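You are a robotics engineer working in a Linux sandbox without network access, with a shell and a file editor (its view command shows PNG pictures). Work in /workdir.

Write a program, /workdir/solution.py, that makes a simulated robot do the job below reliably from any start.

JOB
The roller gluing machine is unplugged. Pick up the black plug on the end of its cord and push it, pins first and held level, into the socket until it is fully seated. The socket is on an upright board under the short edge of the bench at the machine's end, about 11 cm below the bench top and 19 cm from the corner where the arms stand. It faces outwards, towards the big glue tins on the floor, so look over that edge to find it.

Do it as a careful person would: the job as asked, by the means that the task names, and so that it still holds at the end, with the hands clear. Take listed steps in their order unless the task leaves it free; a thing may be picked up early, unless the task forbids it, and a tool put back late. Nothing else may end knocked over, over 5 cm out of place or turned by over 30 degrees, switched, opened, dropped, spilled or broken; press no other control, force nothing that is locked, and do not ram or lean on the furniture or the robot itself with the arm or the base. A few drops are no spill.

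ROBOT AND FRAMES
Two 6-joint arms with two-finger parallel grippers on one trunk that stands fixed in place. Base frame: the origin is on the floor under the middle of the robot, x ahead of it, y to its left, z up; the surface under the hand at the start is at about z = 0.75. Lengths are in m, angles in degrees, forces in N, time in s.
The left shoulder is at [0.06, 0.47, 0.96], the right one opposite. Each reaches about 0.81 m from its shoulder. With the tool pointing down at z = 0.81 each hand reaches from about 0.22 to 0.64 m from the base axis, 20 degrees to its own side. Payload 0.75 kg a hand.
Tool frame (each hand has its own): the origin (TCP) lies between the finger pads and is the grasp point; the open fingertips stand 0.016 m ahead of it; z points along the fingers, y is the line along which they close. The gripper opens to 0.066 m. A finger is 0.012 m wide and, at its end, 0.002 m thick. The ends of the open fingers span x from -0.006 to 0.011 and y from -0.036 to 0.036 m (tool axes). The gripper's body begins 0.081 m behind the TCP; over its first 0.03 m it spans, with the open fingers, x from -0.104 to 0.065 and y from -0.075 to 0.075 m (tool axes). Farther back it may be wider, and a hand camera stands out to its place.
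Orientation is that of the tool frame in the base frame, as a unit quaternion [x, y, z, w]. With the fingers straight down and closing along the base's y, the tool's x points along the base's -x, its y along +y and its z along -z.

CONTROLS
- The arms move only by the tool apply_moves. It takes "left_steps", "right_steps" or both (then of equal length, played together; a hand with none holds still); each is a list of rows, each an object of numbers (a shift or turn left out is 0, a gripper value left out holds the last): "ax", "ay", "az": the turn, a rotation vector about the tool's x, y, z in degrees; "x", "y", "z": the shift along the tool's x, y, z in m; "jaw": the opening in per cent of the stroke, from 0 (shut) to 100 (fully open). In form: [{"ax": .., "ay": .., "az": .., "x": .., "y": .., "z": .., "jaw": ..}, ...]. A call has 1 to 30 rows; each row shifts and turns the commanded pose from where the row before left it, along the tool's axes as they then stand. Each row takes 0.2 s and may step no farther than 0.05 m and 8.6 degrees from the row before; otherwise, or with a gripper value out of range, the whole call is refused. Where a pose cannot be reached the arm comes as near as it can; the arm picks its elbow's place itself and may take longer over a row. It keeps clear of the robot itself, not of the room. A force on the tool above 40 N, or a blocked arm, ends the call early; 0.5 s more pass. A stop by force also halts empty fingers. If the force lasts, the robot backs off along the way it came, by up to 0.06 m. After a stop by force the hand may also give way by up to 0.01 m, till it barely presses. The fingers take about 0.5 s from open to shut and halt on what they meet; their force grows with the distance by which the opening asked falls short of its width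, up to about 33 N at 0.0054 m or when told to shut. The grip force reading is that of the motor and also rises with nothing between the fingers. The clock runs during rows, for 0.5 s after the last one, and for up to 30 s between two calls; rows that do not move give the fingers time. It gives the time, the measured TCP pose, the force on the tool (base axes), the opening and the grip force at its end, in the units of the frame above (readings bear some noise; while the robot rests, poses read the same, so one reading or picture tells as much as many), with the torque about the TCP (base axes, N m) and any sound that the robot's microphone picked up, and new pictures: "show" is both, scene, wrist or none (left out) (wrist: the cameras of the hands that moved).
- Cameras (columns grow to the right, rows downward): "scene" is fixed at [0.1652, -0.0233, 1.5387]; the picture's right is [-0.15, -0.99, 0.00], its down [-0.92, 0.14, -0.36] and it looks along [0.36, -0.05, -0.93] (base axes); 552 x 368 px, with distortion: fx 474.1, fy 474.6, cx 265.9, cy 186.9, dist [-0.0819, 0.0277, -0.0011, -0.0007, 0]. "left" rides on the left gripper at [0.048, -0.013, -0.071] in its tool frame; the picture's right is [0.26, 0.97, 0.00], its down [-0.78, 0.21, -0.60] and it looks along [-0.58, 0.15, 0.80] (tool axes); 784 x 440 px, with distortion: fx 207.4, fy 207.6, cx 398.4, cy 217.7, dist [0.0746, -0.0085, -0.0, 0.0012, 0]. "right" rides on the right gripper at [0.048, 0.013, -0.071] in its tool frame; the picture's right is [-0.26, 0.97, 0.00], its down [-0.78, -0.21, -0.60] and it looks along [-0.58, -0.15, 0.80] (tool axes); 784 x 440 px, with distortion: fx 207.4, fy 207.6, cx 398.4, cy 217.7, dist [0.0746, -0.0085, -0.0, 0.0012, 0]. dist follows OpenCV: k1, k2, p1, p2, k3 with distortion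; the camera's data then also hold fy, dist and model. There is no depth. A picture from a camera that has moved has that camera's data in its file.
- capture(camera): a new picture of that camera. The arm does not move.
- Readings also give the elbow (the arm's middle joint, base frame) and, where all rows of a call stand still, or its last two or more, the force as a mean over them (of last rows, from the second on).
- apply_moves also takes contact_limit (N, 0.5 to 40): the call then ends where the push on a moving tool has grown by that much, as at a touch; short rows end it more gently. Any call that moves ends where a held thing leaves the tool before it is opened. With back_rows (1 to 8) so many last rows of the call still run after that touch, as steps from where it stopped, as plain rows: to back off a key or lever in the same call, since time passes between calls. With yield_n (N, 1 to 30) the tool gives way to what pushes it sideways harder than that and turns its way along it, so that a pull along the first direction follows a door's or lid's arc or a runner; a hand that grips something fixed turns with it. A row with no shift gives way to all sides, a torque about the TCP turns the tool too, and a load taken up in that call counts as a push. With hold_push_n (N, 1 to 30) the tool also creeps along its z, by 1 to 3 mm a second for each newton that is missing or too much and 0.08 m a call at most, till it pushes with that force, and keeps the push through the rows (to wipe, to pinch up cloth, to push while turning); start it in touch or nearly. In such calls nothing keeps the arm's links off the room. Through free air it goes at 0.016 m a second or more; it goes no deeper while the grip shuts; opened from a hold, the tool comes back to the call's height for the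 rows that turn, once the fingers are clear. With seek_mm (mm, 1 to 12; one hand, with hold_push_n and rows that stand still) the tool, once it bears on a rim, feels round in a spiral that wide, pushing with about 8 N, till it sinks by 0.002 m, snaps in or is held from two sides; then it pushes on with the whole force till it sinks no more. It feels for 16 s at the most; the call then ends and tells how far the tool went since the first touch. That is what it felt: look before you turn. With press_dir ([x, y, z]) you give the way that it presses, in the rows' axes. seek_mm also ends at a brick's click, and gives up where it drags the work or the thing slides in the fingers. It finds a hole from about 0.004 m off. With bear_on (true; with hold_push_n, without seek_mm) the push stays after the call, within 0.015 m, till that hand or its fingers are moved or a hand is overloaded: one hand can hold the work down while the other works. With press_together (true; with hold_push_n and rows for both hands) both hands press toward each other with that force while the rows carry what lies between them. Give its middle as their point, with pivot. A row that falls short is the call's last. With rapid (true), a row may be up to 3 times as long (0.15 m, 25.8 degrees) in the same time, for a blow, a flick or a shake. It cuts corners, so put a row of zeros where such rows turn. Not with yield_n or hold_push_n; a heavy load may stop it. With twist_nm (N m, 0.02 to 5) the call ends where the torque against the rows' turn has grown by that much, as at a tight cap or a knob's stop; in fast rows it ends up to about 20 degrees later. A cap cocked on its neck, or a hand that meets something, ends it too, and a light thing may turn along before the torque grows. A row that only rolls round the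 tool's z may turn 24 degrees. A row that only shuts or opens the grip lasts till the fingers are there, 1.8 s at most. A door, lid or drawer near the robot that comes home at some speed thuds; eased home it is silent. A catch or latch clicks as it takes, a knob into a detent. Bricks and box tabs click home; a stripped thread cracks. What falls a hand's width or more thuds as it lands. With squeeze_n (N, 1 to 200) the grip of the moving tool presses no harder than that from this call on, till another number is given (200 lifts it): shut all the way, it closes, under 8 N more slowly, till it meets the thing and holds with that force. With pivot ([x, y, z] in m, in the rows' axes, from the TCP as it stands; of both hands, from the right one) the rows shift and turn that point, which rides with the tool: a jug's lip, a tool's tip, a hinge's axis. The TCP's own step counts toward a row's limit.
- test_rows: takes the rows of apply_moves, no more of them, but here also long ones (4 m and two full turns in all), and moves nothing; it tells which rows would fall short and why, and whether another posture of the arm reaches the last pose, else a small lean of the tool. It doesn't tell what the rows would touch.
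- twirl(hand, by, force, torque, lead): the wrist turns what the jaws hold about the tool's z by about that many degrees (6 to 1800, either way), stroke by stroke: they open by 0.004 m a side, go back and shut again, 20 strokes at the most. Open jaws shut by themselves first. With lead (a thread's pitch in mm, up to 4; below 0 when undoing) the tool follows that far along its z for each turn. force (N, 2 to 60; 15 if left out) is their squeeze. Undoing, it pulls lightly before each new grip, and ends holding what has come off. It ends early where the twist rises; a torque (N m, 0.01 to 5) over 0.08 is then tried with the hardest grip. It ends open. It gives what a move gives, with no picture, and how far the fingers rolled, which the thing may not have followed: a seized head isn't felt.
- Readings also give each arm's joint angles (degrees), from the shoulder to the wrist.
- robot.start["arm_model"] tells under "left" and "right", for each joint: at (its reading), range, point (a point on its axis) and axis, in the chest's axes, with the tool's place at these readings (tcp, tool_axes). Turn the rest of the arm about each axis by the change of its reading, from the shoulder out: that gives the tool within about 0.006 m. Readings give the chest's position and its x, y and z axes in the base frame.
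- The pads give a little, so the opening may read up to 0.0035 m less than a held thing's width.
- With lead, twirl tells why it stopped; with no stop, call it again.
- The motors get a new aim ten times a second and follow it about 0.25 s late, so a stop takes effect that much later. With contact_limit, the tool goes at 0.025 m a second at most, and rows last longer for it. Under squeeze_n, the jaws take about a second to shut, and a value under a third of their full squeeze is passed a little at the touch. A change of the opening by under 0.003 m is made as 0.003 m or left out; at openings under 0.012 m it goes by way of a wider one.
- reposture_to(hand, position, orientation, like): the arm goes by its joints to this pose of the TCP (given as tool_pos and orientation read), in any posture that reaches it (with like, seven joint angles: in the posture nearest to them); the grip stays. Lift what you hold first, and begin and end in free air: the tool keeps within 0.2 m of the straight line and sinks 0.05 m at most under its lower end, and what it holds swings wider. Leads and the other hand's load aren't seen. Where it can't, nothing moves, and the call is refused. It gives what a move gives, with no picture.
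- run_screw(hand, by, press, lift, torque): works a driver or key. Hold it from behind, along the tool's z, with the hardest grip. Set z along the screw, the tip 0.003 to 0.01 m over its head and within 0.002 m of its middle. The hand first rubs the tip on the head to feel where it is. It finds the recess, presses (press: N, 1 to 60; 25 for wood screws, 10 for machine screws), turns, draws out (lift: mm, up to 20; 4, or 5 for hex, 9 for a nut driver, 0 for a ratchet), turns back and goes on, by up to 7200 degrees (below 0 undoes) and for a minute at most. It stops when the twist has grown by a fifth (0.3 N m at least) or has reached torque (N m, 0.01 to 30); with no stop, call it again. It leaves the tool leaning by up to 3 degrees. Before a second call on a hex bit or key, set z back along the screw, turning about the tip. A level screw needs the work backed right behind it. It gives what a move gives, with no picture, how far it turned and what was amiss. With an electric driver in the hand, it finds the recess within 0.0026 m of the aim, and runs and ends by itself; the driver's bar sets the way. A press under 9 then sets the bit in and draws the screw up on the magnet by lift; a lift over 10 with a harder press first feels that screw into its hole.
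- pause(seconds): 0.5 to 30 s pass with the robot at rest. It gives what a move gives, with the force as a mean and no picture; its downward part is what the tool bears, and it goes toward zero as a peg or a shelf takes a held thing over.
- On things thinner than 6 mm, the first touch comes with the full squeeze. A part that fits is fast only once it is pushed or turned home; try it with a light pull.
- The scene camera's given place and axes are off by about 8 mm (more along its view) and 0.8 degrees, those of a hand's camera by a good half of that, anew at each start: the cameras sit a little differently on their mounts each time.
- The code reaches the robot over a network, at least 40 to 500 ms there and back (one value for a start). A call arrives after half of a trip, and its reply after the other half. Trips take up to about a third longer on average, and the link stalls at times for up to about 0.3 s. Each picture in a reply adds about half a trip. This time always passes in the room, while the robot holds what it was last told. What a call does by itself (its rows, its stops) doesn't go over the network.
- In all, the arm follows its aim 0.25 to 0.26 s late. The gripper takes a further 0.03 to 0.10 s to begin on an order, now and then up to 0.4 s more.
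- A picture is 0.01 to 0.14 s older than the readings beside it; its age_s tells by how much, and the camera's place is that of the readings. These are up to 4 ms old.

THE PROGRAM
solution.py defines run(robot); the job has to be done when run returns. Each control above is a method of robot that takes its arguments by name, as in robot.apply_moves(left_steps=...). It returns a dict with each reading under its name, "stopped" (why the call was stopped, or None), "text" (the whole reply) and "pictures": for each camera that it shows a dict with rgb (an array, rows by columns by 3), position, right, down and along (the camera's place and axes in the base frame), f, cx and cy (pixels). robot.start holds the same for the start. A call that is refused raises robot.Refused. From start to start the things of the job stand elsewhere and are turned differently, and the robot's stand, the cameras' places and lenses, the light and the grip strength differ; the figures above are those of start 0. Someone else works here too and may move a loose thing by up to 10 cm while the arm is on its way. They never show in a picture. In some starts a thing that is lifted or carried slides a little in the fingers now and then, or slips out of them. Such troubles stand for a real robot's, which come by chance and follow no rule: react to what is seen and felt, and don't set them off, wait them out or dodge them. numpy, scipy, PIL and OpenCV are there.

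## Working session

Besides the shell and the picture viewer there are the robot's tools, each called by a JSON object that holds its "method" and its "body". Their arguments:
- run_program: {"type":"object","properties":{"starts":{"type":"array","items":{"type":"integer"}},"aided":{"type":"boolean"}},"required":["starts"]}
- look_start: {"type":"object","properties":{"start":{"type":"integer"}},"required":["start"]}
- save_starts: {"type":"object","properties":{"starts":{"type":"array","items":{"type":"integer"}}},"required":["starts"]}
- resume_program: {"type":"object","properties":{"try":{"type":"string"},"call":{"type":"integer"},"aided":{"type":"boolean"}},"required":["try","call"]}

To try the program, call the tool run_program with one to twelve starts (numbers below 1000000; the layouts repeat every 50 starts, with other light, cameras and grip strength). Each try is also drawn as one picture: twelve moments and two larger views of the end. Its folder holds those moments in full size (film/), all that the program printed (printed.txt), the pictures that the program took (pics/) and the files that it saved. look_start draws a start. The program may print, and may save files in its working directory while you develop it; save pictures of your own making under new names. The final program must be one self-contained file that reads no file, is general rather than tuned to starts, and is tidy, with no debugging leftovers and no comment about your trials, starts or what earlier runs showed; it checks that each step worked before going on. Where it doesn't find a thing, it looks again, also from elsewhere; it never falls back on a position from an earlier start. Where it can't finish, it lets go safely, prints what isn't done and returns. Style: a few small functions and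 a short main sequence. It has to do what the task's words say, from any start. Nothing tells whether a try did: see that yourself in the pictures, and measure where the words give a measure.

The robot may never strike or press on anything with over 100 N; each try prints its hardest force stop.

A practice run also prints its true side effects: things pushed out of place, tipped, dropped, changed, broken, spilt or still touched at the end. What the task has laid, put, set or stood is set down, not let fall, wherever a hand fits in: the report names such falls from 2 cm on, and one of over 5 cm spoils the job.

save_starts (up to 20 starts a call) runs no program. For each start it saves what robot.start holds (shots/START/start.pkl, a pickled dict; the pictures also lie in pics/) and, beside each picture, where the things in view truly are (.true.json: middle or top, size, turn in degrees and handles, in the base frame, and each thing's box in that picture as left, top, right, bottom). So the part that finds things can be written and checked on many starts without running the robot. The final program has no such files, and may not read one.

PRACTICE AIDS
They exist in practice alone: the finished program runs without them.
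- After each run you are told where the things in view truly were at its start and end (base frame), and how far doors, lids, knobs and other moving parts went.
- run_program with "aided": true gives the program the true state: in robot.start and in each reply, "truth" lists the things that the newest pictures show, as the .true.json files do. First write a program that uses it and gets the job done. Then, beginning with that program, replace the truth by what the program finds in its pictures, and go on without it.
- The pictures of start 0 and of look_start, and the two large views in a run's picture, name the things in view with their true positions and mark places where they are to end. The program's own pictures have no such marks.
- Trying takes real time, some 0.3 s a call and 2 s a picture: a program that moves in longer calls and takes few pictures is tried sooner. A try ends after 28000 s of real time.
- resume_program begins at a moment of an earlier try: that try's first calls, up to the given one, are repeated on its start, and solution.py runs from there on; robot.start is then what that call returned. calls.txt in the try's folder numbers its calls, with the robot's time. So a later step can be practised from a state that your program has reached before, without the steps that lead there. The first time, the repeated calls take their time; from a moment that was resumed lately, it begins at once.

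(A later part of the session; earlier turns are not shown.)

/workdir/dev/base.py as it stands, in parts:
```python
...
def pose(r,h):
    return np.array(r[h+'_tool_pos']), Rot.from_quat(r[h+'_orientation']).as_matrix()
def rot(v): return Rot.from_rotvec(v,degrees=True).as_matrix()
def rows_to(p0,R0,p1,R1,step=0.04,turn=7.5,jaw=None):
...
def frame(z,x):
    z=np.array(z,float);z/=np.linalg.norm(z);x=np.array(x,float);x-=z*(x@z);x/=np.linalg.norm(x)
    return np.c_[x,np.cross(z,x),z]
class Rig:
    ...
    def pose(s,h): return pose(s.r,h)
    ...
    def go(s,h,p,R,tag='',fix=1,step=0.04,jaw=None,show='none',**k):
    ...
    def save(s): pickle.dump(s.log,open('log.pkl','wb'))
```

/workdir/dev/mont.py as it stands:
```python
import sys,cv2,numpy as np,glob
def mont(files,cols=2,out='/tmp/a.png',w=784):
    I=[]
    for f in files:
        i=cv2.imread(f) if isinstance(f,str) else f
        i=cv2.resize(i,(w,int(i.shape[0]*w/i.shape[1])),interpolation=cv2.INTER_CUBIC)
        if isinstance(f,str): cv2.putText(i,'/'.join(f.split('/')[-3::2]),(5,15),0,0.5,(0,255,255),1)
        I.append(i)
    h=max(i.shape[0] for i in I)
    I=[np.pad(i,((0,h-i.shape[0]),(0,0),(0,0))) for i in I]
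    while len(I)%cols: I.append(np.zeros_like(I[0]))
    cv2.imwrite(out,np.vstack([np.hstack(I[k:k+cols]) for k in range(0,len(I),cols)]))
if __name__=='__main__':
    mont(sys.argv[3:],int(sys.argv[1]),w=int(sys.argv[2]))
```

View /tmp/a.png

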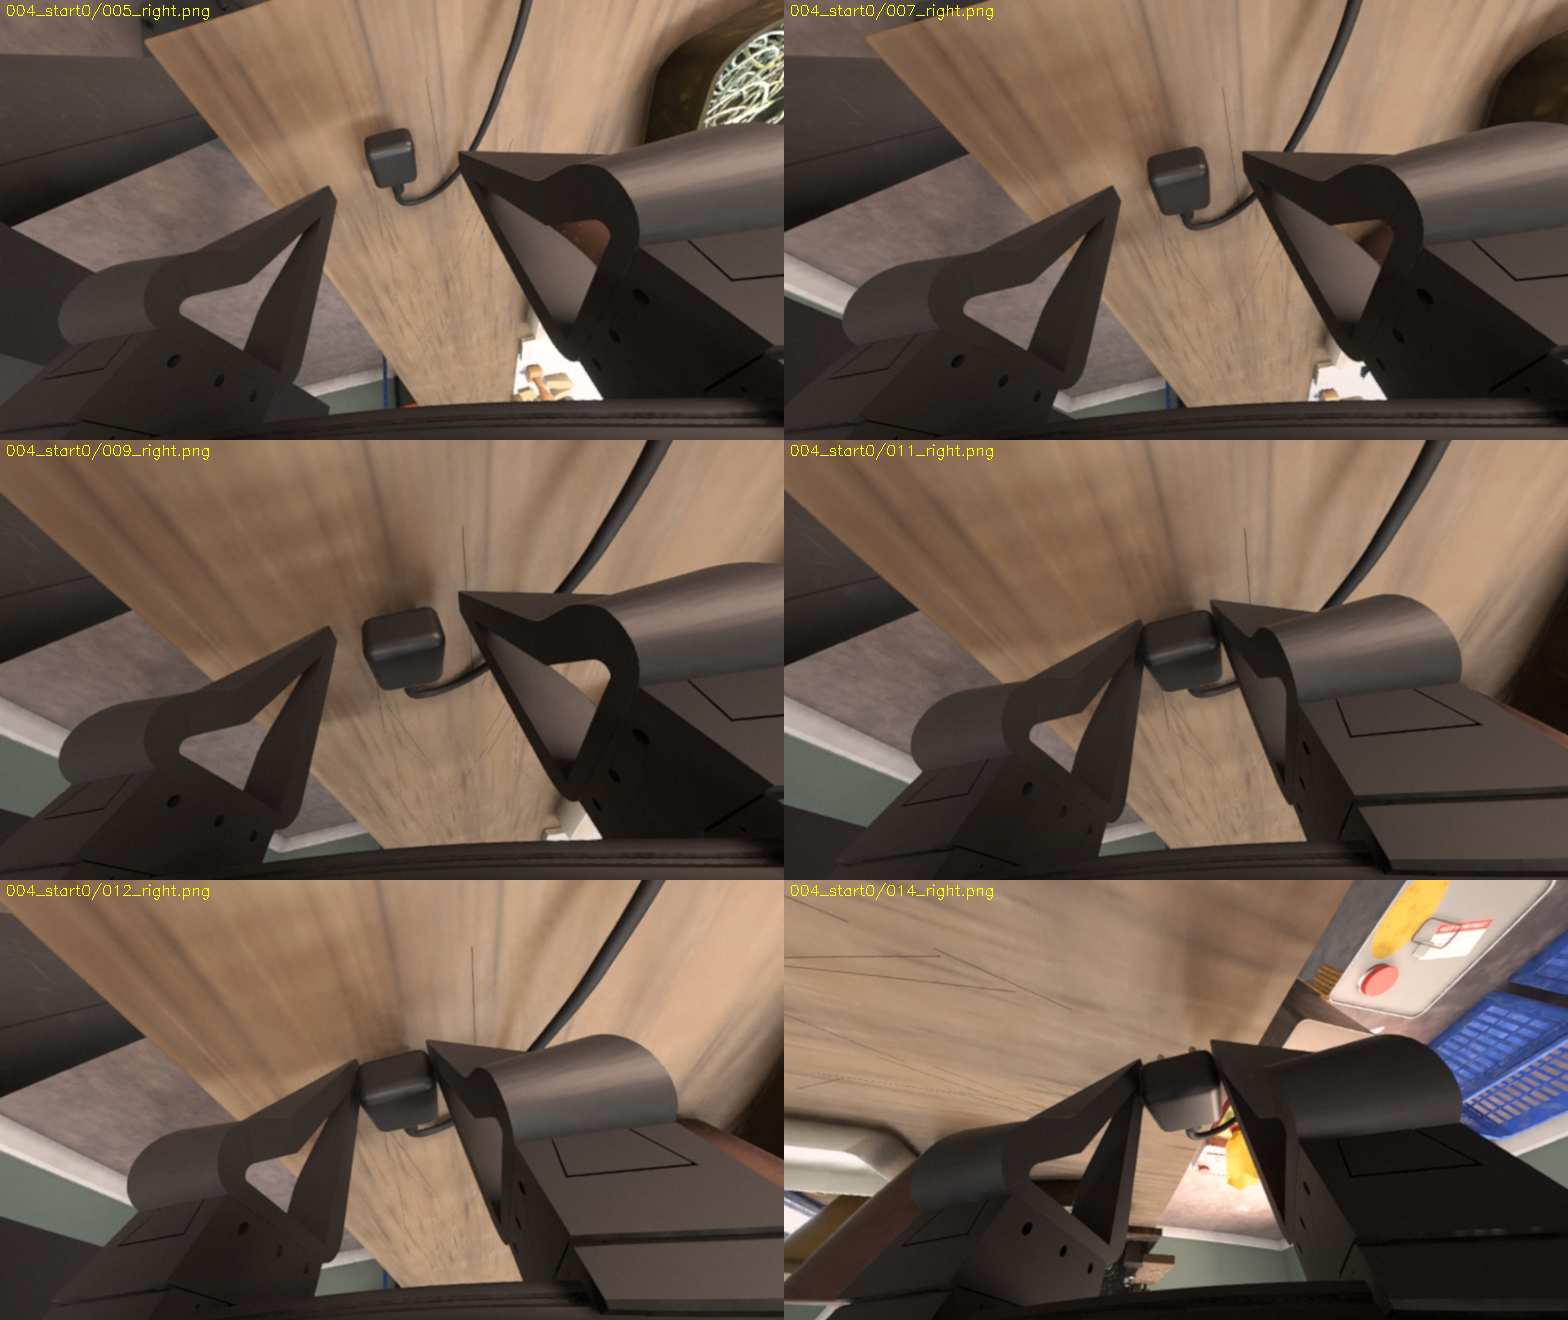

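```bash
cd /workdir && python3 dev/mont.py 3 450 runs/004_start{0,9}/pics/016_scene.png runs/004_start5/pics/015_scene.png runs/004_start{0,9}/pics/020_scene.png runs/004_start5/pics/019_scene.png runs/004_start{0,9}/pics/018_right.png runs/004_start5/pics/017_right.png
```

```text
(no output)
```

View /tmp/a.png

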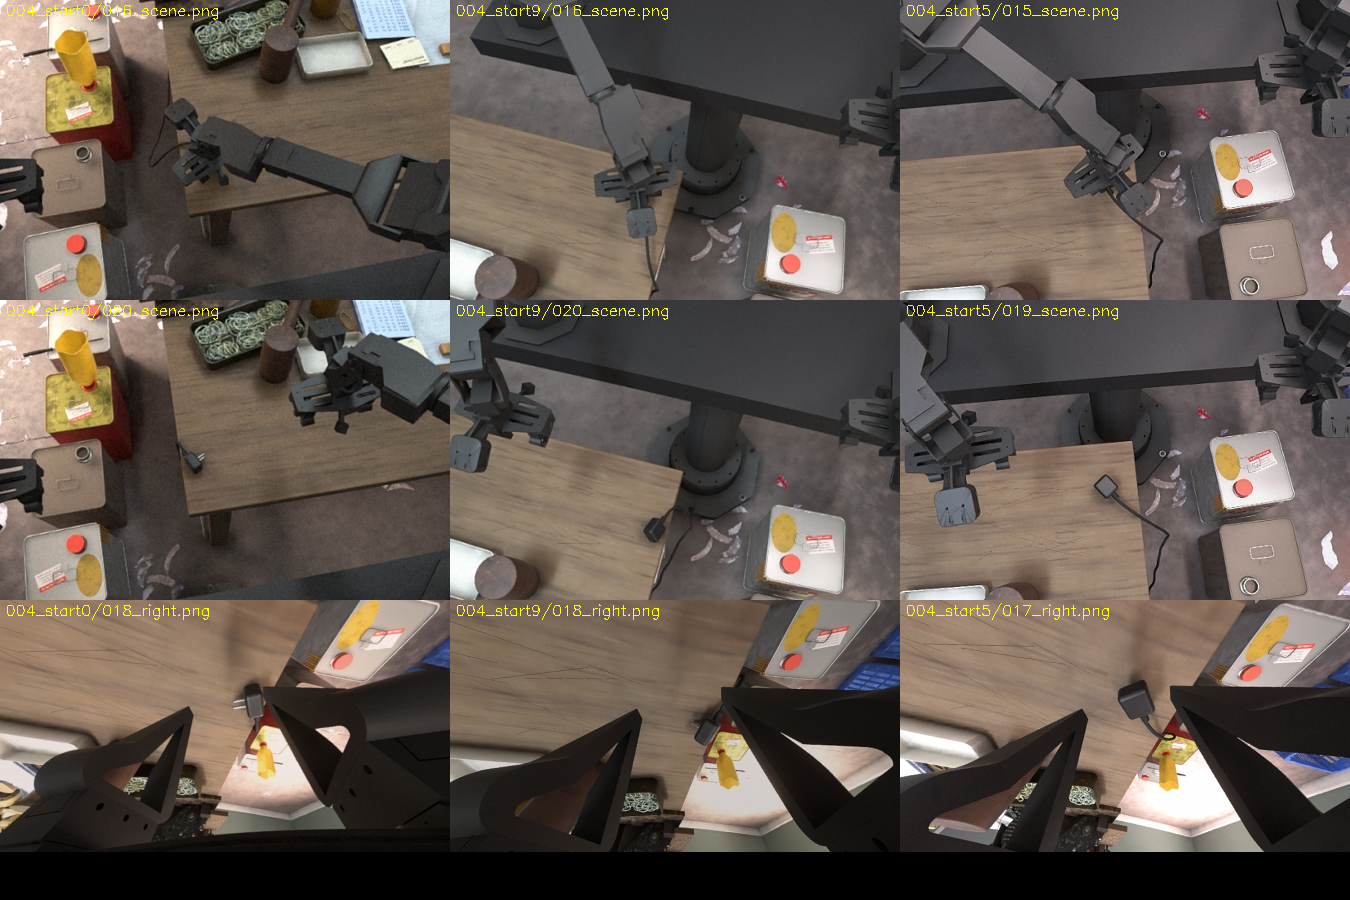

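```bash
cd /workdir && cat > dev/e3.py <<'E'
def run(robot):
    g=Rig(robot)
    p,R=g.pose('right'); g.go('right',[0.33,-0.45,1.0],R,'park',fix=0)
    P=[0.52,-0.04,1.2]
    g.go('left',P,frame([1,-0.6,0],[0,0,-1]),'top',show='scene',fix=1)
    g.go('left',P,frame([1,-0.6,0],[0.6,1,0]),'side',show='scene',fix=1)
    g.rows('left',[{'jaw':0},{}],'shut',show='both')
    g.go('left',P,frame([1,-0.6,0],[0,0,1]),'bottom',show='both',fix=1)
    g.rows('left',[{'jaw':55},{}],'shut',show='both')
    g.rows('left',[{'jaw':100},{}],'shut',show='both')
    g.go('left',P,frame([1,-0.6,0],[0,0,-1])@rot([0,0,-90]),'side',fix=0)
    g.go('left',P,frame([1,-0.6,0],[0,0,-1]),'top',fix=0)
    # clearance: right vertical, camera toward left; left approaches at angle b
    H=np.array([0.38,-0.08,0.92]); u=np.array([-0.6,0.8,0]); Z=np.array([0,0,1.])
    g.go('left',H+0.15*u+[0,0,0.05],frame(-u-0.3*Z,-Z),'wait',fix=0)
    g.go('right',H,frame(-Z,u),'hold',jaw=55)
    for side in (-1,1):
        for b in (110,100,90,80,70,60):
            d=np.cos(np.radians(b))*Z+np.sin(np.radians(b))*u
            R=frame(-d,side*Z)
            if b==110:
                if side==1: g.go('left',H+0.15*d,R@rot([0,0,90]),'pre',fix=0)
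                g.go('left',H+0.15*d,R,'pre',fix=0)
            for off in (0.025,0.06):
                p0,R0=g.pose('left')
                rows=rows_to(p0,R0,H+off*u+0.1*d,R)+rows_to(H+off*u+0.1*d,R,H+off*u,R,step=0.01)
                print(side,b,off,len(rows),robot.test_rows(left_steps=rows)['text'])
    g.save()
E
cat dev/base.py dev/e3.py > solution.py
```

```text
(no output)
```

{"method": "run_program", "body": {"starts": [5]}}

```text
start 5: the program ran to its end; ended at 38 s after 42 calls; force stops 0; side effects: none; picture: runs/005_start5/film.png
truly, at the start (base frame, m): roller gluing machine plug middle [0.492, -0.132, 0.771], turned 168.0 degrees; socket middle [0.48, -0.002, 0.64], turned -180.0 degrees; wooden mallet middle [0.744, -0.316, 0.804], turned 151.0 degrees; white work tray middle [0.615, -0.385, 0.765], turned 90.0 degrees; tangle of rubber bands middle [0.687, -0.204, 0.769], turned 105.0 degrees; tangle of rubber bands middle [0.709, -0.285, 0.769], turned 105.0 degrees; tangle of rubber bands middle [0.665, -0.12, 0.769], turned 105.0 degrees; rubber band tin middle [0.716, -0.195, 0.769], turned 105.0 degrees; tangle of rubber bands middle [0.745, -0.187, 0.769], turned 105.0 degrees; glue pot lid middle [0.77, -0.409, 0.834], turned 90.0 degrees; tangle of rubber bands middle [0.767, -0.269, 0.769], turned 105.0 degrees; tangle of rubber bands middle [0.723, -0.105, 0.769], turned 105.0 degrees; batch card middle [0.602, -0.57, 0.759], turned 99.0 degrees; glued block of batch cards middle [0.598, -0.575, 0.755], turned 92.0 degrees; yellow glue pot middle [0.77, -0.409, 0.793], turned 90.0 degrees; yellow pull ring middle [0.721, -0.459, 0.752], turned 98.0 degrees
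truly, at the end (base frame, m): roller gluing machine plug middle [0.492, -0.132, 0.771], turned 168.0 degrees; tangle of rubber bands middle [0.665, -0.12, 0.769], turned 105.0 degrees; wooden mallet middle [0.744, -0.316, 0.804], turned 151.0 degrees; tangle of rubber bands middle [0.687, -0.204, 0.769], turned 105.0 degrees; tangle of rubber bands middle [0.723, -0.105, 0.769], turned 105.0 degrees; rubber band tin middle [0.716, -0.195, 0.769], turned 105.0 degrees; tangle of rubber bands middle [0.745, -0.187, 0.769], turned 105.0 degrees; roller gluing machine cord middle [0.653, 0.006, 0.628]; tangle of rubber bands middle [0.709, -0.285, 0.769], turned 105.0 degrees; white work tray middle [0.615, -0.385, 0.765], turned 90.0 degrees
oulder); short by 0.021 m and 6.0 degrees; another posture of the arm reaches the last pose)
-1 90 0.06 12 left hand would fall short: row 1, 2 (row 1: joint 6 at its end (1 is at the shoulder); short by 0.025 m and 6.0 degrees; another posture of the arm reaches the last pose)
-1 80 0.025 13 left hand would fall short: row 1, 2, 3 (row 1: joint 6 at its end (1 is at the shoulder); short by 0.01 m and 5.0 degrees; another posture of the arm reaches the last pose)
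-1 80 0.06 13 left hand would fall short: row 1, 2, 3 (row 1: joint 6 at its end (1 is at the shoulder); short by 0.014 m and 5.0 degrees; another posture of the arm reaches the last pose)
-1 70 0.025 14 left hand would fall short: row 1, 2, 3, 4 (row 1: joint 6 at its end (1 is at the shoulder); short by 0.006 m and 5.0 degrees; another posture of the arm reaches the last pose)
-1 70 0.06 14 left hand would fall short: row 1, 2, 3, 4 (row 1: joint 6 at its end (1 is at the shoulder); short by 0.008 m and 5.0 degrees; another posture of the arm reaches the last pose)
-1 60 0.025 16 left hand would fall short: row 1, 2, 3, 4, 5 (row 1: joint 6 at its end (1 is at the shoulder); short by 0.005 m and 4.0 degrees; another posture of the arm reaches the last pose)
-1 60 0.06 15 left hand would fall short: row 1, 2, 3, 4, 5 (row 1: joint 6 at its end (1 is at the shoulder); short by 0.006 m and 4.0 degrees; another posture of the arm reaches the last pose)
pre left 0 err [ 8.3  1.  31. ] [ 23.3 -22.4   6.9] None [63.9, 41.6, 0.0, 126.2, -172.4, 91.8, -124.9] [-3.0, 5.1, 9.6]
pre left 0 err [ 8.2  0.7 30.9] [ 70.2 -92.4  33.7] None [63.9, 41.6, 0.0, 126.2, -172.4, 91.8, -123.3] [-3.8, 6.5, 10.5]
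1 110 0.025 27 left hand would fall short: row 1, 2, 3, 4, 5, 6, 7, 8, 9, 10, 11, 12, 13, 14, 15, 16, 17 (row 1: the arm would meet the robot's body; short by 0.001 m and 7.0 degrees; another posture of the arm reaches the last pose)
1 110 0.06 27 left hand would fall short: row 1, 2, 3, 4, 5, 6, 7, 8, 9, 10, 11, 12, 13, 14, 15, 16, 17 (row 1: the arm would meet the robot's body; short by 0.001 m and 7.0 degrees; another posture of the arm reaches the last pose)
1 100 0.025 27 every row is in reach
1 100 0.06 27 every row is in reach
1 90 0.025 27 every row is in reach
1 90 0.06 27 every row is in reach
1 80 0.025 27 every row is in reach
1 80 0.06 27 every row is in reach
1 70 0.025 27 every row is in reach
1 70 0.06 27 every row is in reach
1 60 0.025 28 every row is in reach
1 60 0.06 27 every row is in reach
```

```bash
cd /workdir && head -c 3500 runs/005_start5/printed.txt | cut -c1-220; python3 dev/mont.py 2 800 $(ls runs/005_start5/pics/*scene.png | sed -n '2,7p')
```

```text
park right 0 err [ 1.8  2.  -3.1] [ 0.2  0.6 -0.1] None [4.5, -14.0, 0.0, 117.3, 0.2, 78.1, 4.5] [13.8, 1.9, 4.7]
top left 0 err [-2.8  2.9  3.2] [-0.1  0.   0.2] None [54.8, 28.5, 0.0, 59.9, -86.4, 24.2, 86.1] [-12.4, 13.5, -1.8]
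top left 1 err [-0.1 -0.6  0. ] [-0.2  0.  -0.2] None [54.6, 29.5, 0.0, 59.0, -86.7, 23.5, 86.5] [-12.4, 13.9, -0.9]
side left 0 err [ 0.8 -0.9  1.4] [-0.1 -0.  -0.1] None [54.6, 29.8, 0.0, 58.2, -85.7, 23.7, -4.8] [-5.9, 7.1, 0.4]
side left 1 err [ 1.1 -1.1 -0.2] [-0.1 -0.2 -0. ] None [54.6, 29.8, 0.0, 58.6, -86.9, 23.7, -3.6] [3.2, -5.7, 5.2]
bottom left 0 err [ 1.5 -0.6 -2. ] [-0.3  0.1  0.1] None [54.6, 29.8, 0.0, 58.9, -87.4, 23.9, -92.6] [1.0, -1.5, 0.7]
bottom left 1 err [ 1.2 -0.6 -3.5] [0.3 0.2 0.1] None [54.6, 29.8, 0.0, 58.9, -86.3, 23.9, -94.0] [8.2, -6.9, 2.5]
side left 0 err [ 0.9 -1.1 -4.9] [-5.8  3.3  0.1] None [54.7, 29.8, 0.0, 59.5, -88.6, 23.8, -174.9] [5.5, -7.9, 0.2]
top left 0 err [  0.6  -1.2 -10.1] [-79.9  47.5  -0.2] None [54.7, 29.7, 0.0, 60.7, -91.9, 23.8, -175.2] [9.5, -13.2, 1.7]
wait left 0 err [ 49.7 -12.7  43.9] [-16.7  12.6   6.1] None [61.1, 8.2, 0.0, 122.5, -162.2, 30.7, -173.0] [8.0, -11.9, -4.2]
hold right 0 err [-0.6 -4.9  4.6] [-0.2 -0.9  0.3] None [50.7, 31.0, 0.0, 70.9, -0.9, 77.7, 103.7] [-13.9, -17.4, -2.8]
hold right 1 err [ 0.1  1.  -0.1] [-0.2 -0.2 -0.1] None [50.8, 32.6, 0.0, 69.2, -0.1, 78.2, 103.9] [-14.2, -16.4, -4.3]
pre left 0 err [29.  -0.2 92.6] [ 5.  17.7 -1.3] None [63.2, 24.1, 0.0, 128.6, -168.0, 68.4, -174.4] [2.9, -3.4, 6.5]
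-1 110 0.025 13 left hand would fall short: row 1, 2, 3 (row 1: joint 6 at its end (1 is at the shoulder); short by 0.018 m and 4.0 degrees; another posture of the arm reaches the last pose)
-1 110 0.06 13 left hand would fall short: row 1, 2, 3 (row 1: joint 6 at its end (1 is at the shoulder); short by 0.018 m and 4.0 degrees; another posture of the arm reaches the last pose)
-1 100 0.025 12 left hand would fall short: row 1, 2 (row 1: joint 6 at its end (1 is at the shoulder); short by 0.021 m and 5.0 degrees; another posture of the arm reaches the last pose)
-1 100 0.06 12 left hand would fall short: row 1, 2 (row 1: joint 6 at its end (1 is at the shoulder); short by 0.024 m and 5.0 degrees; another posture of the arm reaches the last pose)
-1 90 0.025 12 left hand would fall short: row 1, 2 (row 1: joint 6 at its end (1 is at the shoulder); short by 0.021 m and 6.0 degrees; another posture of the arm reaches the last pose)
-1 90 0.06 12 left hand would fall short: row 1, 2 (row 1: joint 6 at its end (1 is at the shoulder); short by 0.025 m and 6.0 degrees; another posture of the arm reaches the last pose)
-1 80 0.025 13 left hand would fall short: row 1, 2, 3 (row 1: joint 6 at its end (1 is at the shoulder); short by 0.01 m and 5.0 degrees; another posture of the arm reaches the last pose)
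-1 80 0.06 13 left hand would fall short: row 1, 2, 3 (row 1: joint 6 at its end (1 is at the shoulder); short by 0.014 m and 5.0 degrees; another posture of the arm reaches the last pose)
-1 70 0.025 14 left hand would fall short: row 1, 2, 3, 4 (row 1: joint 6 at its end (1 is at the shoulder); short by 0.006 m and 5.0 degrees; another posture of the arm reaches the last pose)
-1 70 0.06 14 left hand would fall short: row 1, 2, 3, 4 (row 1: joint 6 at its end (1 is at the shoulder); short by 0.008 m and 5.0 degrees; another posture of the arm reaches the last pose)
-1 60 0.025 16 left hand would fall short: row 1, 2, 3, 4, 5 (row 1: join
```

View /tmp/a.png

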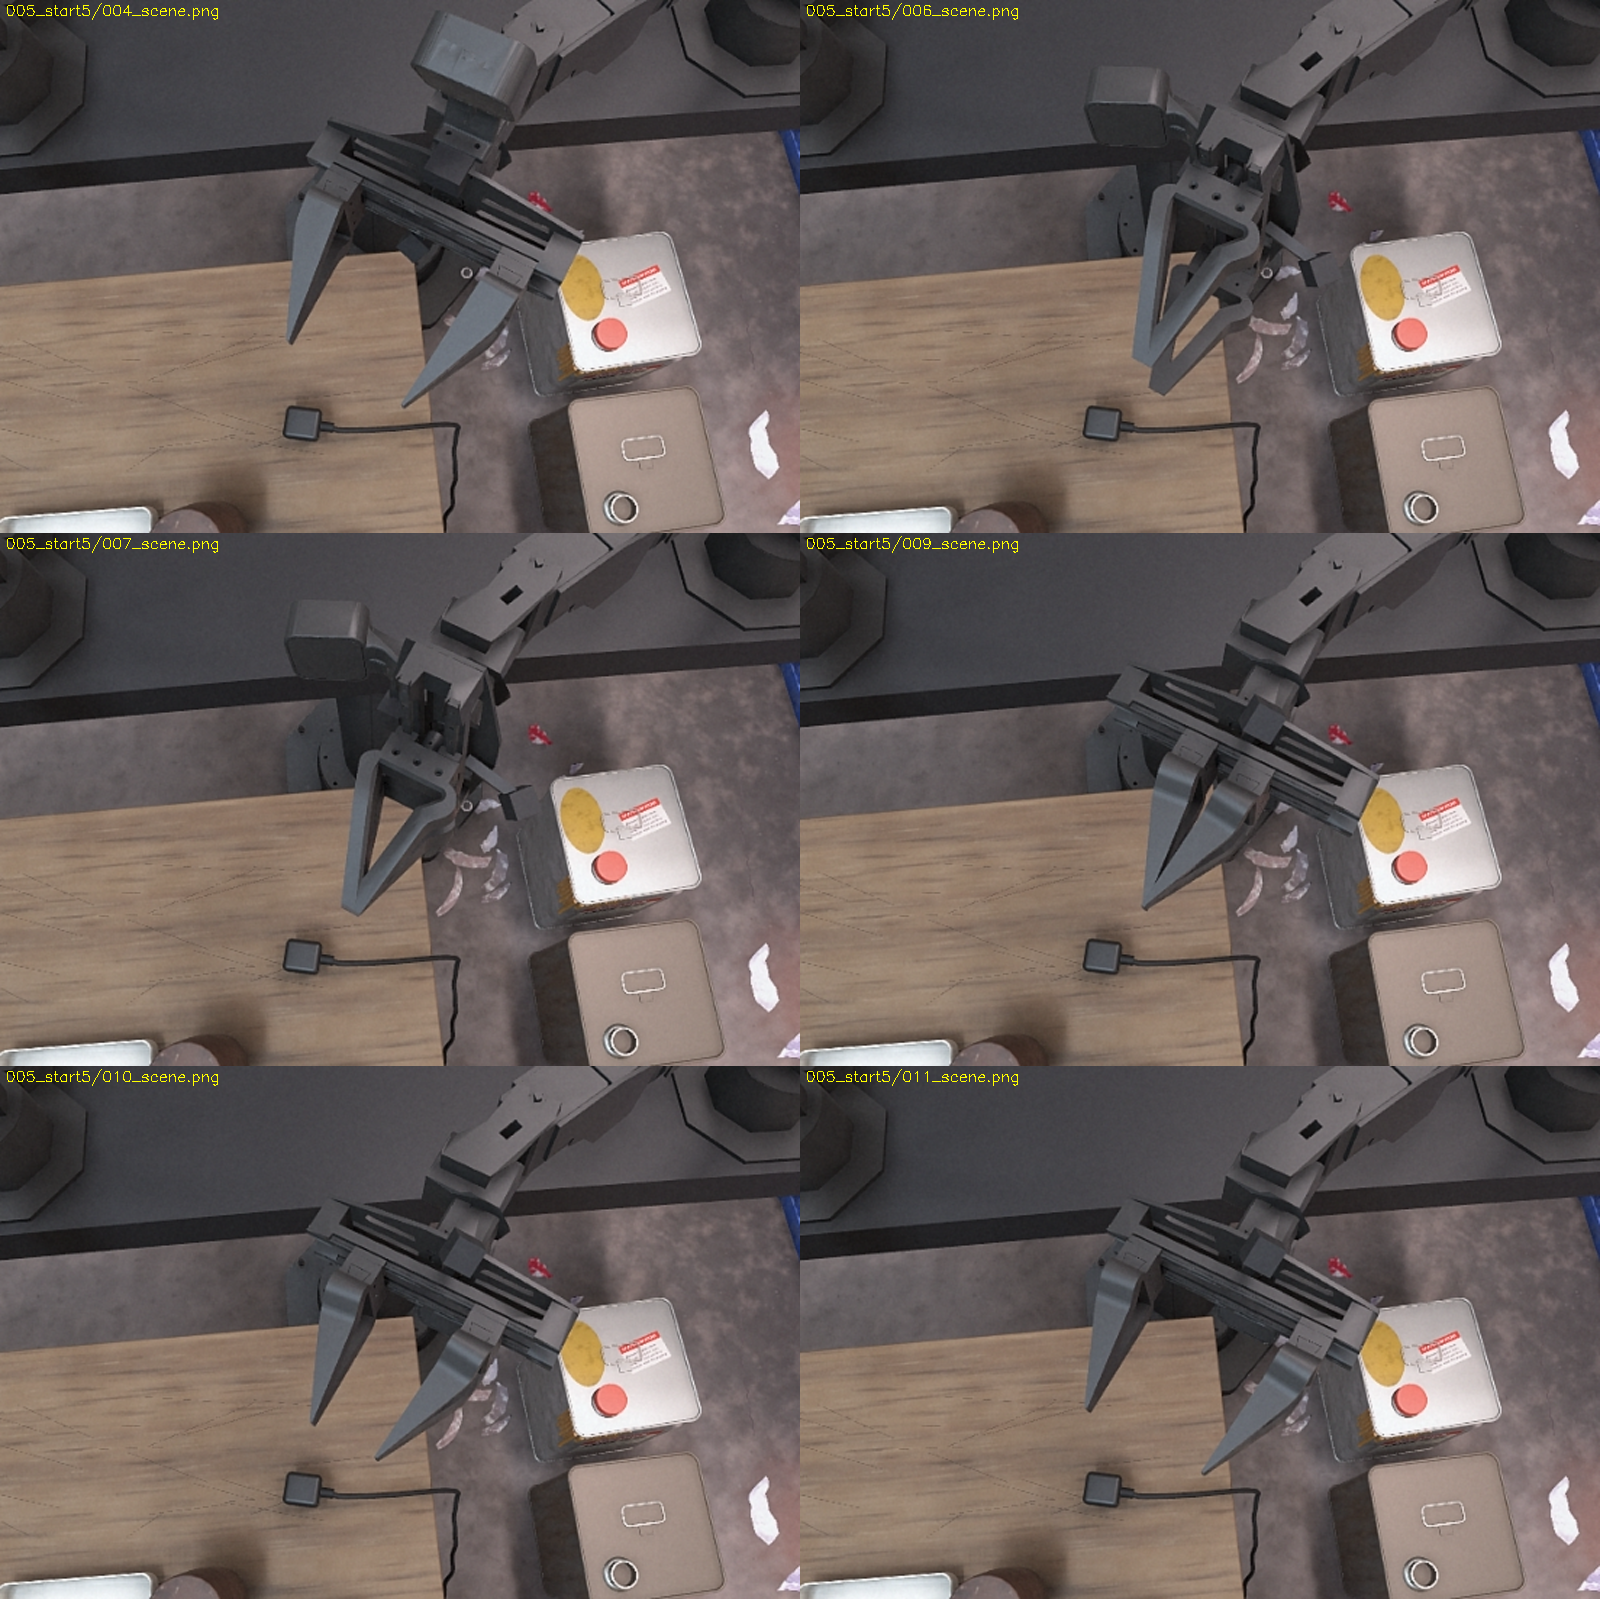

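```bash
cd /workdir && cat > dev/kin.py <<'E'
class Chain:
    def __init__(s,start,h):
        m=start['arm_model'][h]; keep=[0,1,3,4,5,6]; s.keep=keep
        C=np.array(start['chest axes']); c=np.array(start['chest position'])
        s.at=np.array(m['at'])[keep]; s.axis=np.array(m['axis'])[keep]@C; s.axis/=np.linalg.norm(s.axis,axis=1)[:,None]
        s.point=np.array(m['point'])[keep]@C+c; s.range=np.array(m['range'])[keep]
        s.tcp=np.array(m['tcp'])@C+c; s.axes=Rot.from_matrix((np.array(m['tool_axes'])@C).T).as_matrix()
    def fk(s,q):
        R=np.eye(3);p=np.zeros(3);A=[];P=[]
        for a,pt,Ri in zip(s.axis,s.point,rot(s.axis*(q-s.at)[:,None])):
            A.append(R@a);P.append(R@pt+p); p=p+R@(pt-Ri@pt); R=R@Ri
        t=R@s.tcp+p; A=np.array(A)
        return t,R@s.axes,np.vstack([np.cross(A,t-np.array(P)).T,A.T])
    def ik(s,p,R,q):
        q=np.array(q,float)
        for i in range(80):
            t,M,J=s.fk(q); e=np.r_[p-t,Rot.from_matrix(R@M.T).as_rotvec()]
            if np.abs(e).max()<1e-6: return q
            d=np.degrees(np.linalg.solve(J.T@J+1e-5*np.eye(6),J.T@e)); q=q+d*min(1,15/np.abs(d).max())
            q[2]=max(q[2],3)
        return None
def rows_along(poses):
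    rows=[]
    for (p0,R0),(p1,R1) in zip(poses,poses[1:]):
        d=R0.T@(p1-p0); a=Rot.from_matrix(R0.T@R1).as_rotvec(degrees=True)
        rows.append(dict(zip(('x','y','z','ax','ay','az'),map(float,[*d,*a]))))
    return rows
def joint_rows(ch,q0,q1,step=0.04,turn=7.5):
    n=1
    while True:
        rows=rows_along([ch.fk(q0+(q1-q0)*t)[:2] for t in np.linspace(0,1,n+1)])
        if all(np.linalg.norm([r['x'],r['y'],r['z']])<step and np.linalg.norm([r['ax'],r['ay'],r['az']])<turn for r in rows): return rows
        n+=1
E
cat > dev/e4.py <<'E'
def run(robot):
    g=Rig(robot); ch=Chain(robot.start,'left')
    sock=np.array(g.truth['socket']['centre'])
    meas=lambda: ch.ik(*g.pose('left'),np.array(g.r['left_joint angles'])[ch.keep])
    qc=meas(); out=[]
    def jgo(q,still=1,**k):
        nonlocal qc
        rows=joint_rows(ch,qc,q)+[{}]*still
        while len(rows)>30: g.rows('left',rows[:25]); rows=rows[25:]
        r=g.rows('left',rows,**k); qc=q.copy(); qm=meas()
        tau=ch.fk(qm)[2].T@np.r_[r['left_force'],r['left_wrist_torque']]
        out.append((qc,qm,tau,np.array(r['left_joint angles'])[ch.keep])); print(np.round(qc,1),np.round(qc-qm,2),np.round(tau,2),r['stopped'])
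    b=np.radians(33); R=frame([0,-np.cos(b),-np.sin(b)],[0,0,1])
    q=ch.ik(np.array([0.45,0.25,0.85]),frame([0,-0.5,-1],[-1,-0.3,0]),qc); jgo(q,show='wrist')
    q=ch.ik(sock+[0,0.16,0.05],R,[30,50,70,100,60,30]); jgo(q,show='wrist')
    q0=ch.ik(sock+[0,0.10,0.01],R,q); jgo(q0,show='wrist')
    for a in list(np.arange(0.4,2.5,0.4))+list(np.arange(2.0,-2.5,-0.4))+list(np.arange(-2,0.1,0.4)):
        jgo(q0+a*np.array([1,1,1,1,1,1.]),still=0)
    jgo(q0,still=5); jgo(q0,still=10,show='wrist')
    pickle.dump(out,open('sweep.pkl','wb')); g.save()
E
cat dev/base.py dev/kin.py dev/e4.py > solution.py
```

```text
(no output)
```

{"method": "run_program", "body": {"starts": [1,0], "aided": true}}

```text
start 1: the program ran to its end; ended at 41 s after 29 calls; force stops 0; side effects: none; picture: runs/006_start1/film.png
truly, at the start (base frame, m): roller gluing machine plug middle [0.493, -0.085, 0.771], turned -123.0 degrees; socket middle [0.48, -0.002, 0.64], turned -180.0 degrees; wooden mallet middle [0.744, -0.316, 0.804], turned 151.0 degrees; white work tray middle [0.615, -0.385, 0.765], turned 90.0 degrees; tangle of rubber bands middle [0.665, -0.12, 0.769], turned 105.0 degrees; tangle of rubber bands middle [0.687, -0.204, 0.769], turned 105.0 degrees; tangle of rubber bands middle [0.709, -0.285, 0.769], turned 105.0 degrees
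truly, at the end (base frame, m): roller gluing machine plug middle [0.493, -0.085, 0.771], turned -123.0 degrees; socket middle [0.48, -0.002, 0.64], turned -180.0 degrees; roller gluing machine cord middle [0.608, 0.011, 0.634]; tangle of rubber bands middle [0.665, -0.12, 0.769], turned 105.0 degrees; tangle of rubber bands middle [0.723, -0.105, 0.769], turned 105.0 degrees; wooden mallet middle [0.744, -0.316, 0.804], turned 151.0 degrees; tangle of rubber bands middle [0.687, -0.204, 0.769], turned 105.0 degrees; rubber band tin middle [0.716, -0.195, 0.769], turned 105.0 degrees; tangle of rubber bands middle [0.745, -0.187, 0.769], turned 105.0 degrees; white work tray middle [0.615, -0.385, 0.765], turned 90.0 degrees; red tin cap middle [0.344, 0.377, 0.359], turned 93.0 degrees; tangle of rubber bands middle [0.709, -0.285, 0.769], turned 105.0 degrees
 0.44  0.53] [-1.66 -2.68 -2.39  0.78 -0.4  -0.04] None
[27.9 71.5 79.1 92.5 51.  43. ] [-0.02  1.37  0.22 -0.02  0.73  0.38] [-1.46 -2.41 -2.31  0.73 -0.75 -0.08] None
[28.3 71.9 79.5 92.9 51.4 43.4] [0.38 1.76 0.61 0.29 1.02 0.74] [-1.06 -2.24 -2.11  0.69 -0.66 -0.04] None
[27.9 71.5 79.1 92.5 51.  43. ] [0.05 1.41 0.13 0.01 0.74 0.73] [ 0.74 -0.99 -0.23  0.23  0.84  0.13] None
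[27.5 71.1 78.7 92.1 50.6 42.6] [ 0.14  0.97 -0.06  0.25  0.3   0.55] [ 2.01  1.33  3.26 -1.09  1.9   0.07] None
[27.1 70.7 78.3 91.7 50.2 42.2] [ 0.03  0.51 -0.11  0.09  0.56  0.2 ] [ 1.75  2.24  3.05 -0.96  1.28  0.1 ] None
[26.7 70.3 77.9 91.3 49.8 41.8] [ 0.    0.18 -0.11  0.44  0.83  0.37] [ 0.92  2.72  1.52 -0.61  0.01 -0.04] None
[26.3 69.9 77.5 90.9 49.4 41.4] [ 0.02 -0.32 -0.1   0.26  0.44  0.49] [ 1.47  4.28  3.18 -0.99  0.35  0.11] None
[25.9 69.5 77.1 90.5 49.  41. ] [-0.1  -0.32 -0.4   0.19  0.79  0.43] [ 1.31  4.82  3.24 -1.01  0.12  0.09] None
[25.5 69.1 76.7 90.1 48.6 40.6] [-0.09 -0.27 -0.56 -0.19  0.86  0.81] [ 0.4   4.1   1.95 -0.73 -0.49 -0.02] None
[25.1 68.7 76.3 89.7 48.2 40.2] [ 0.09 -0.58 -0.04  0.1   0.48  0.59] [-0.72  4.46  1.08 -0.46 -1.4  -0.05] None
[24.7 68.3 75.9 89.3 47.8 39.8] [-0.06 -0.55 -0.48 -0.42  0.54  0.73] [ 0.97  4.54  2.94 -0.83 -0.15  0.13] None
[24.3 67.9 75.5 88.9 47.4 39.4] [-0.   -0.58 -0.2  -0.1   0.41  0.42] [ 0.3   4.73  2.26 -0.75 -0.57  0.01] None
[23.9 67.5 75.1 88.5 47.  39. ] [-0.03 -0.4  -0.53 -0.22  0.36  0.97] [ 0.3   4.82  2.15 -0.75 -0.69 -0.01] None
[23.5 67.1 74.7 88.1 46.6 38.6] [-0.15 -0.22 -0.52  0.13  0.84  0.56] [ 1.05  5.59  3.92 -1.23 -0.06  0.02] None
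[23.9 67.5 75.1 88.5 47.  39. ] [ 0.28  0.17 -0.   -0.11  0.98  1.17] [-0.77  2.15  0.01 -0.13 -1.48 -0.08] None
[24.3 67.9 75.5 88.9 47.4 39.4] [ 0.22  0.56  0.12 -0.12  0.98  1.32] [-1.29  1.16 -1.34  0.47 -1.86 -0.  ] None
[24.7 68.3 75.9 89.3 47.8 39.8] [0.26 1.   0.33 0.34 1.13 0.9 ] [-2.03 -0.03 -2.29  0.61 -2.02 -0.11] None
[25.1 68.7 76.3 89.7 48.2 40.2] [0.41 1.37 0.56 0.43 0.7  0.76] [-1.38 -1.78 -1.94  0.56 -0.92 -0.08] None
[25.5 69.1 76.7 90.1 48.6 40.6] [ 0.43  1.78  0.24 -0.17  0.9   1.26] [-0.98 -2.5  -2.45  0.75 -0.75 -0.04] None
[25.9 69.5 77.1 90.5 49.  41. ] [0.32 1.85 0.49 0.26 1.01 0.78] [-0.17 -2.1  -0.84  0.34  0.16  0.04] None
[25.9 69.5 77.1 90.5 49.  41. ] [0.3  1.82 0.52 0.4  0.93 0.61] [ 0.42 -1.39 -0.01  0.1   0.41  0.04] None
[25.9 69.5 77.1 90.5 49.  41. ] [0.3  1.82 0.52 0.4  0.93 0.61] [-0.26 -2.83 -1.01  0.45  0.39  0.07] None

start 0: the program ran to its end; ended at 34 s after 29 calls; force stops 0; side effects: none; picture: runs/006_start0/film.png
truly, at the start (base frame, m): roller gluing machine plug middle [0.467, -0.085, 0.77], turned -4.0 degrees; socket middle [0.53, -0.002, 0.64], turned -180.0 degrees; wooden mallet middle [0.795, -0.316, 0.804], turned 151.0 degrees
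truly, at the end (base frame, m): roller gluing machine plug middle [0.467, -0.085, 0.77], turned -4.0 degrees; socket middle [0.53, -0.002, 0.64], turned -180.0 degrees; roller gluing machine cord middle [0.669, -0.008, 0.678]; tangle of rubber bands middle [0.715, -0.12, 0.769], turned 105.0 degrees; tangle of rubber bands middle [0.773, -0.105, 0.769], turned 105.0 degrees; tangle of rubber bands middle [0.737, -0.203, 0.769], turned 105.0 degrees; rubber band tin middle [0.766, -0.194, 0.769], turned 105.0 degrees; tangle of rubber bands middle [0.795, -0.187, 0.769], turned 105.0 degrees; wooden mallet middle [0.795, -0.316, 0.804], turned 151.0 degrees; red tin cap middle [0.393, 0.377, 0.359], turned 93.0 degrees
4 -0.03] None
[25.5 77.8 62.5 82.2 53.4 56.1] [ 3.78  7.56 -8.05  0.58 -0.26  4.41] [ 1.13 -1.45  1.28 -0.36  1.58  0.02] None
[25.9 78.2 62.9 82.6 53.8 56.5] [ 3.78  7.87 -8.69  0.47  0.05  4.87] [-0.88 -2.17 -2.23  0.72 -0.53 -0.06] None
[25.5 77.8 62.5 82.2 53.4 56.1] [ 3.51  7.55 -8.75  0.26 -0.27  4.61] [ 2.47 -0.83  2.45 -0.72  2.51  0.02] None
[25.1 77.4 62.1 81.8 53.  55.7] [ 3.41  7.22 -8.53  0.66 -0.56  4.04] [ 0.39  0.03  0.29 -0.13  0.48  0.  ] None
[24.7 77.  61.7 81.4 52.6 55.3] [ 3.39  6.87 -8.98  0.36 -0.58  4.27] [ 1.86  2.33  2.88 -0.9   1.48  0.03] None
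[24.3 76.6 61.3 81.  52.2 54.9] [ 3.5   6.41 -9.    0.06 -0.87  4.73] [ 0.29  2.53  1.71 -0.72  0.24 -0.03] None
[23.9 76.2 60.9 80.6 51.8 54.5] [ 3.48  6.05 -9.01  0.17 -0.66  4.57] [ 0.97  4.56  2.7  -0.89  0.09  0.06] None
[23.5 75.8 60.5 80.2 51.4 54.1] [ 3.43  5.67 -9.13  0.06 -0.72  4.8 ] [ 0.39  4.63  1.76 -0.84 -0.78 -0.09] None
[23.1 75.4 60.1 79.8 51.  53.7] [ 3.27  5.6  -9.03 -0.13 -0.88  4.5 ] [ 0.43  4.96  2.41 -0.76 -0.44  0.11] None
[22.7 75.  59.7 79.4 50.6 53.3] [ 3.36  5.6  -9.16 -0.36 -0.84  4.94] [ 0.06  5.11  2.42 -1.   -0.59 -0.03] None
[22.3 74.6 59.3 79.  50.2 52.9] [ 3.36  5.7  -9.   -0.04 -0.78  4.44] [ 0.06  4.81  2.3  -0.73 -0.46  0.12] None
[21.9 74.2 58.9 78.6 49.8 52.5] [ 3.35  5.64 -8.91 -0.38 -0.77  4.88] [-0.45  4.05  0.69 -0.39 -1.34 -0.05] None
[21.5 73.8 58.5 78.2 49.4 52.1] [ 3.27  5.41 -8.58 -0.42 -1.03  4.39] [ 0.58  4.91  2.51 -0.8  -0.26  0.04] None
[21.1 73.4 58.1 77.8 49.  51.7] [ 3.22  5.68 -8.77 -0.33 -0.95  4.27] [ 0.72  5.25  2.49 -0.76 -0.38  0.09] None
[21.5 73.8 58.5 78.2 49.4 52.1] [ 3.58  6.1  -8.41  0.02 -0.52  4.69] [-1.    2.37 -0.06 -0.25 -1.68 -0.08] None
[21.9 74.2 58.9 78.6 49.8 52.5] [ 3.61  6.41 -8.37  0.35 -0.23  4.48] [-1.77  2.36 -1.29  0.18 -2.73 -0.06] None
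[22.3 74.6 59.3 79.  50.2 52.9] [ 3.77  6.77 -7.93  0.46 -0.86  4.26] [-1.46  0.49 -1.14  0.16 -1.59 -0.07] None
[22.7 75.  59.7 79.4 50.6 53.3] [ 3.77  7.24 -8.27 -0.22 -0.36  4.93] [-1.63 -0.96 -2.14  0.51 -1.55 -0.11] None
[23.1 75.4 60.1 79.8 51.  53.7] [ 3.7   7.57 -7.95  0.33 -0.51  4.65] [-0.9  -1.76 -1.96  0.51 -1.02 -0.08] None
[23.5 75.8 60.5 80.2 51.4 54.1] [ 3.69  7.92 -8.01  0.36 -0.51  4.77] [-0.63 -2.63 -1.62  0.52 -0.08 -0.05] None
[23.5 75.8 60.5 80.2 51.4 54.1] [ 3.6   7.89 -7.91  0.53 -0.57  4.37] [-0.16 -2.28 -1.15  0.51  0.31  0.03] None
[23.5 75.8 60.5 80.2 51.4 54.1] [ 3.6   7.91 -7.95  0.52 -0.57  4.4 ] [-0.35 -2.08 -1.04  0.45  0.29  0.02] None
```

```bash
cd /workdir && head -8 runs/006_start1/printed.txt; head -5 runs/006_start0/printed.txt; python3 - <<'E'
import pickle,numpy as np
np.set_printoptions(precision=2,suppress=True,linewidth=200)
L=pickle.load(open('runs/006_start0/log.pkl','rb'))
for t,r in L[1:4]: print(r['text'][:r['text'].find('right_tool')].replace('\n',' | ')); print([l for l in r['text'].split('\n') if not l.startswith(('left_','right_','chest'))][:8])
o=pickle.load(open('runs/006_start1/sweep.pkl','rb'))
for qc,qm,tau,qr in o[2:]: print(qc-qr)
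E
python3 dev/mont.py 2 784 $(ls runs/006_start1/pics/*left.png | sed -n '2,4p') $(ls runs/006_start0/pics/*left.png | sed -n '4p')
```

```text
[ 18.5  23.4 104.3  34.3  48.9  11.3] [-0.23  0.45  0.19 -0.78 -0.28  0.67] [ 0.38 -2.92 -2.96  0.7  -0.32 -0.05] None
[19.  60.4 88.7 86.8 52.6 37.5] [-0.27  0.41 -0.25 -0.76 -0.08  0.35] [ 0.99 -1.58  1.4  -0.63  1.46 -0.07] None
[25.9 69.5 77.1 90.5 49.  41. ] [-0.4   0.38 -0.1  -0.43 -0.19 -0.  ] [ 0.91 -2.    2.22 -0.92  2.63 -0.1 ] None
[26.3 69.9 77.5 90.9 49.4 41.4] [-0.23  0.24  0.37 -0.21 -0.09 -0.18] [ 0.37 -2.35  0.99 -0.51  1.37 -0.12] None
[26.7 70.3 77.9 91.3 49.8 41.8] [-0.23  0.45  0.74 -0.08  0.25 -0.21] [-0.53 -2.57 -2.23  0.63 -0.49 -0.1 ] None
[27.1 70.7 78.3 91.7 50.2 42.2] [-0.3   0.6   0.28 -0.53 -0.02  0.22] [-1.32 -2.57 -2.42  0.8  -0.56 -0.03] None
[27.5 71.1 78.7 92.1 50.6 42.6] [-0.    0.96  0.52 -0.4   0.44  0.53] [-1.66 -2.68 -2.39  0.78 -0.4  -0.04] None
[27.9 71.5 79.1 92.5 51.  43. ] [-0.02  1.37  0.22 -0.02  0.73  0.38] [-1.46 -2.41 -2.31  0.73 -0.75 -0.08] None
[ 18.5  23.4 104.2  34.3  48.9  11.3] [-0.05  0.32  0.61 -0.63 -0.57  0.5 ] [-0.17 -2.1  -1.84  0.35 -0.07 -0.03] None
[17.1 65.9 73.9 78.5 54.9 48.9] [-0.63  0.63 -0.39 -0.49  0.12  0.18] [ 2.42 -1.26  2.26 -0.81  2.61 -0.08] None
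[23.5 75.8 60.5 80.2 51.4 54.1] [ 2.95  5.8  -7.5   0.06 -2.02  3.06] [ 1.41 -1.55  2.37 -0.91  3.06 -0.11] None
[23.9 76.2 60.9 80.6 51.8 54.5] [ 3.04  6.17 -7.18  0.46 -1.58  3.05] [-0.56 -2.82 -1.93  0.6  -0.23 -0.08] None
[24.3 76.6 61.3 81.  52.2 54.9] [ 3.07  6.4  -7.86  0.01 -1.4   3.63] [-0.62 -2.49 -1.74  0.49 -0.45 -0.09] None
time_s: 2.2 | left_tool_pos: [0.4521, 0.2467, 0.8561] | left_orientation: [-0.123, 0.964, -0.235, -0.028] | left_force: [2.3, -0.4, 4.9] | left_wrist_torque: [0.05, 0.31, -0.19] | left_width: 0.0661 | left_grip_force: 0.0 | left_joint angles: [18.5, 23.1, 0.0, 103.6, 35.0, 49.5, 10.7] | left_elbow: [0.223, 0.415, 1.213] | 
['time_s: 2.2', "left joints allow a turn about the tool's z of: [180.0, -160.0]"]
time_s: 5.5 | left_tool_pos: [0.5284, 0.1522, 0.695] | left_orientation: [-0.618, 0.623, -0.34, -0.338] | left_force: [-12.6, 3.6, 8.7] | left_wrist_torque: [0.08, -0.03, -0.1] | left_width: 0.0661 | left_grip_force: 0.1 | left_joint angles: [17.7, 65.3, 0.0, 74.3, 78.9, 54.9, 48.8] | left_elbow: [0.3429, 0.38, 1.031] | 
['time_s: 5.5', "left joints allow a turn about the tool's z of: [220.0, -120.0]"]
time_s: 6.8 | left_tool_pos: [0.5308, 0.1248, 0.6764] | left_orientation: [-0.619, 0.621, -0.341, -0.34] | left_force: [-13.6, 7.7, 10.6] | left_wrist_torque: [-0.13, 0.08, -0.34] | left_width: 0.0661 | left_grip_force: 0.1 | left_joint angles: [20.6, 70.0, 0.0, 68.0, 79.9, 53.4, 51.2] | left_elbow: [0.3431, 0.3641, 1.0069] | left hand out of reach, approached as far as the arm can: row 2 (row 2: joint 2 at its end (1 is at the shoulder); short by 0.038 m and 0.0 degrees) | 
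['time_s: 6.8', 'left hand out of reach, approached as far as the arm can: row 2 (row 2: joint 2 at its end (1 is at the shoulder); short by 0.038 m and 0.0 degrees)', "left joints allow a turn about the tool's z of: [220.0, -120.0]"]
[-0.35  0.41 -0.12 -0.46 -0.22  0.06]
[-0.25  0.21  0.38 -0.26 -0.12 -0.04]
[-0.25  0.41  0.78 -0.06  0.28 -0.24]
[-0.25  0.51  0.48 -0.26 -0.02 -0.04]
[-0.05  0.91  0.58 -0.26  0.38  0.46]
[-0.05  1.41  0.18 -0.16  0.78  0.46]
[0.35 1.81 0.58 0.24 1.08 0.86]
[ 0.05  1.31  0.18 -0.06  0.68  0.76]
[0.15 0.91 0.08 0.44 0.28 0.36]
[-0.05  0.51 -0.22 -0.06  0.68  0.36]
[ 0.05  0.11 -0.02  0.44  0.68  0.36]
[ 0.05 -0.29 -0.12  0.34  0.38  0.46]
[-0.15 -0.39 -0.32  0.14  0.78  0.46]
[-0.05 -0.29 -0.42 -0.06  0.78  0.76]
[ 0.05 -0.59 -0.12  0.04  0.58  0.66]
[-0.05 -0.59 -0.42 -0.36  0.58  0.66]
[-0.05 -0.59 -0.22  0.04  0.38  0.36]
[-0.05 -0.39 -0.52 -0.26  0.38  1.06]
[-0.15 -0.29 -0.52  0.04  0.78  0.66]
[0.25 0.11 0.08 0.04 0.88 1.06]
[ 0.25  0.51  0.18 -0.06  1.08  1.26]
[0.25 1.01 0.38 0.24 1.08 0.86]
[0.45 1.41 0.48 0.34 0.68 0.76]
[ 0.45  1.81  0.18 -0.26  0.98  1.26]
[0.35 1.81 0.58 0.24 0.98 0.76]
[0.25 1.81 0.58 0.34 0.98 0.56]
[0.25 1.81 0.58 0.34 0.98 0.56]
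```

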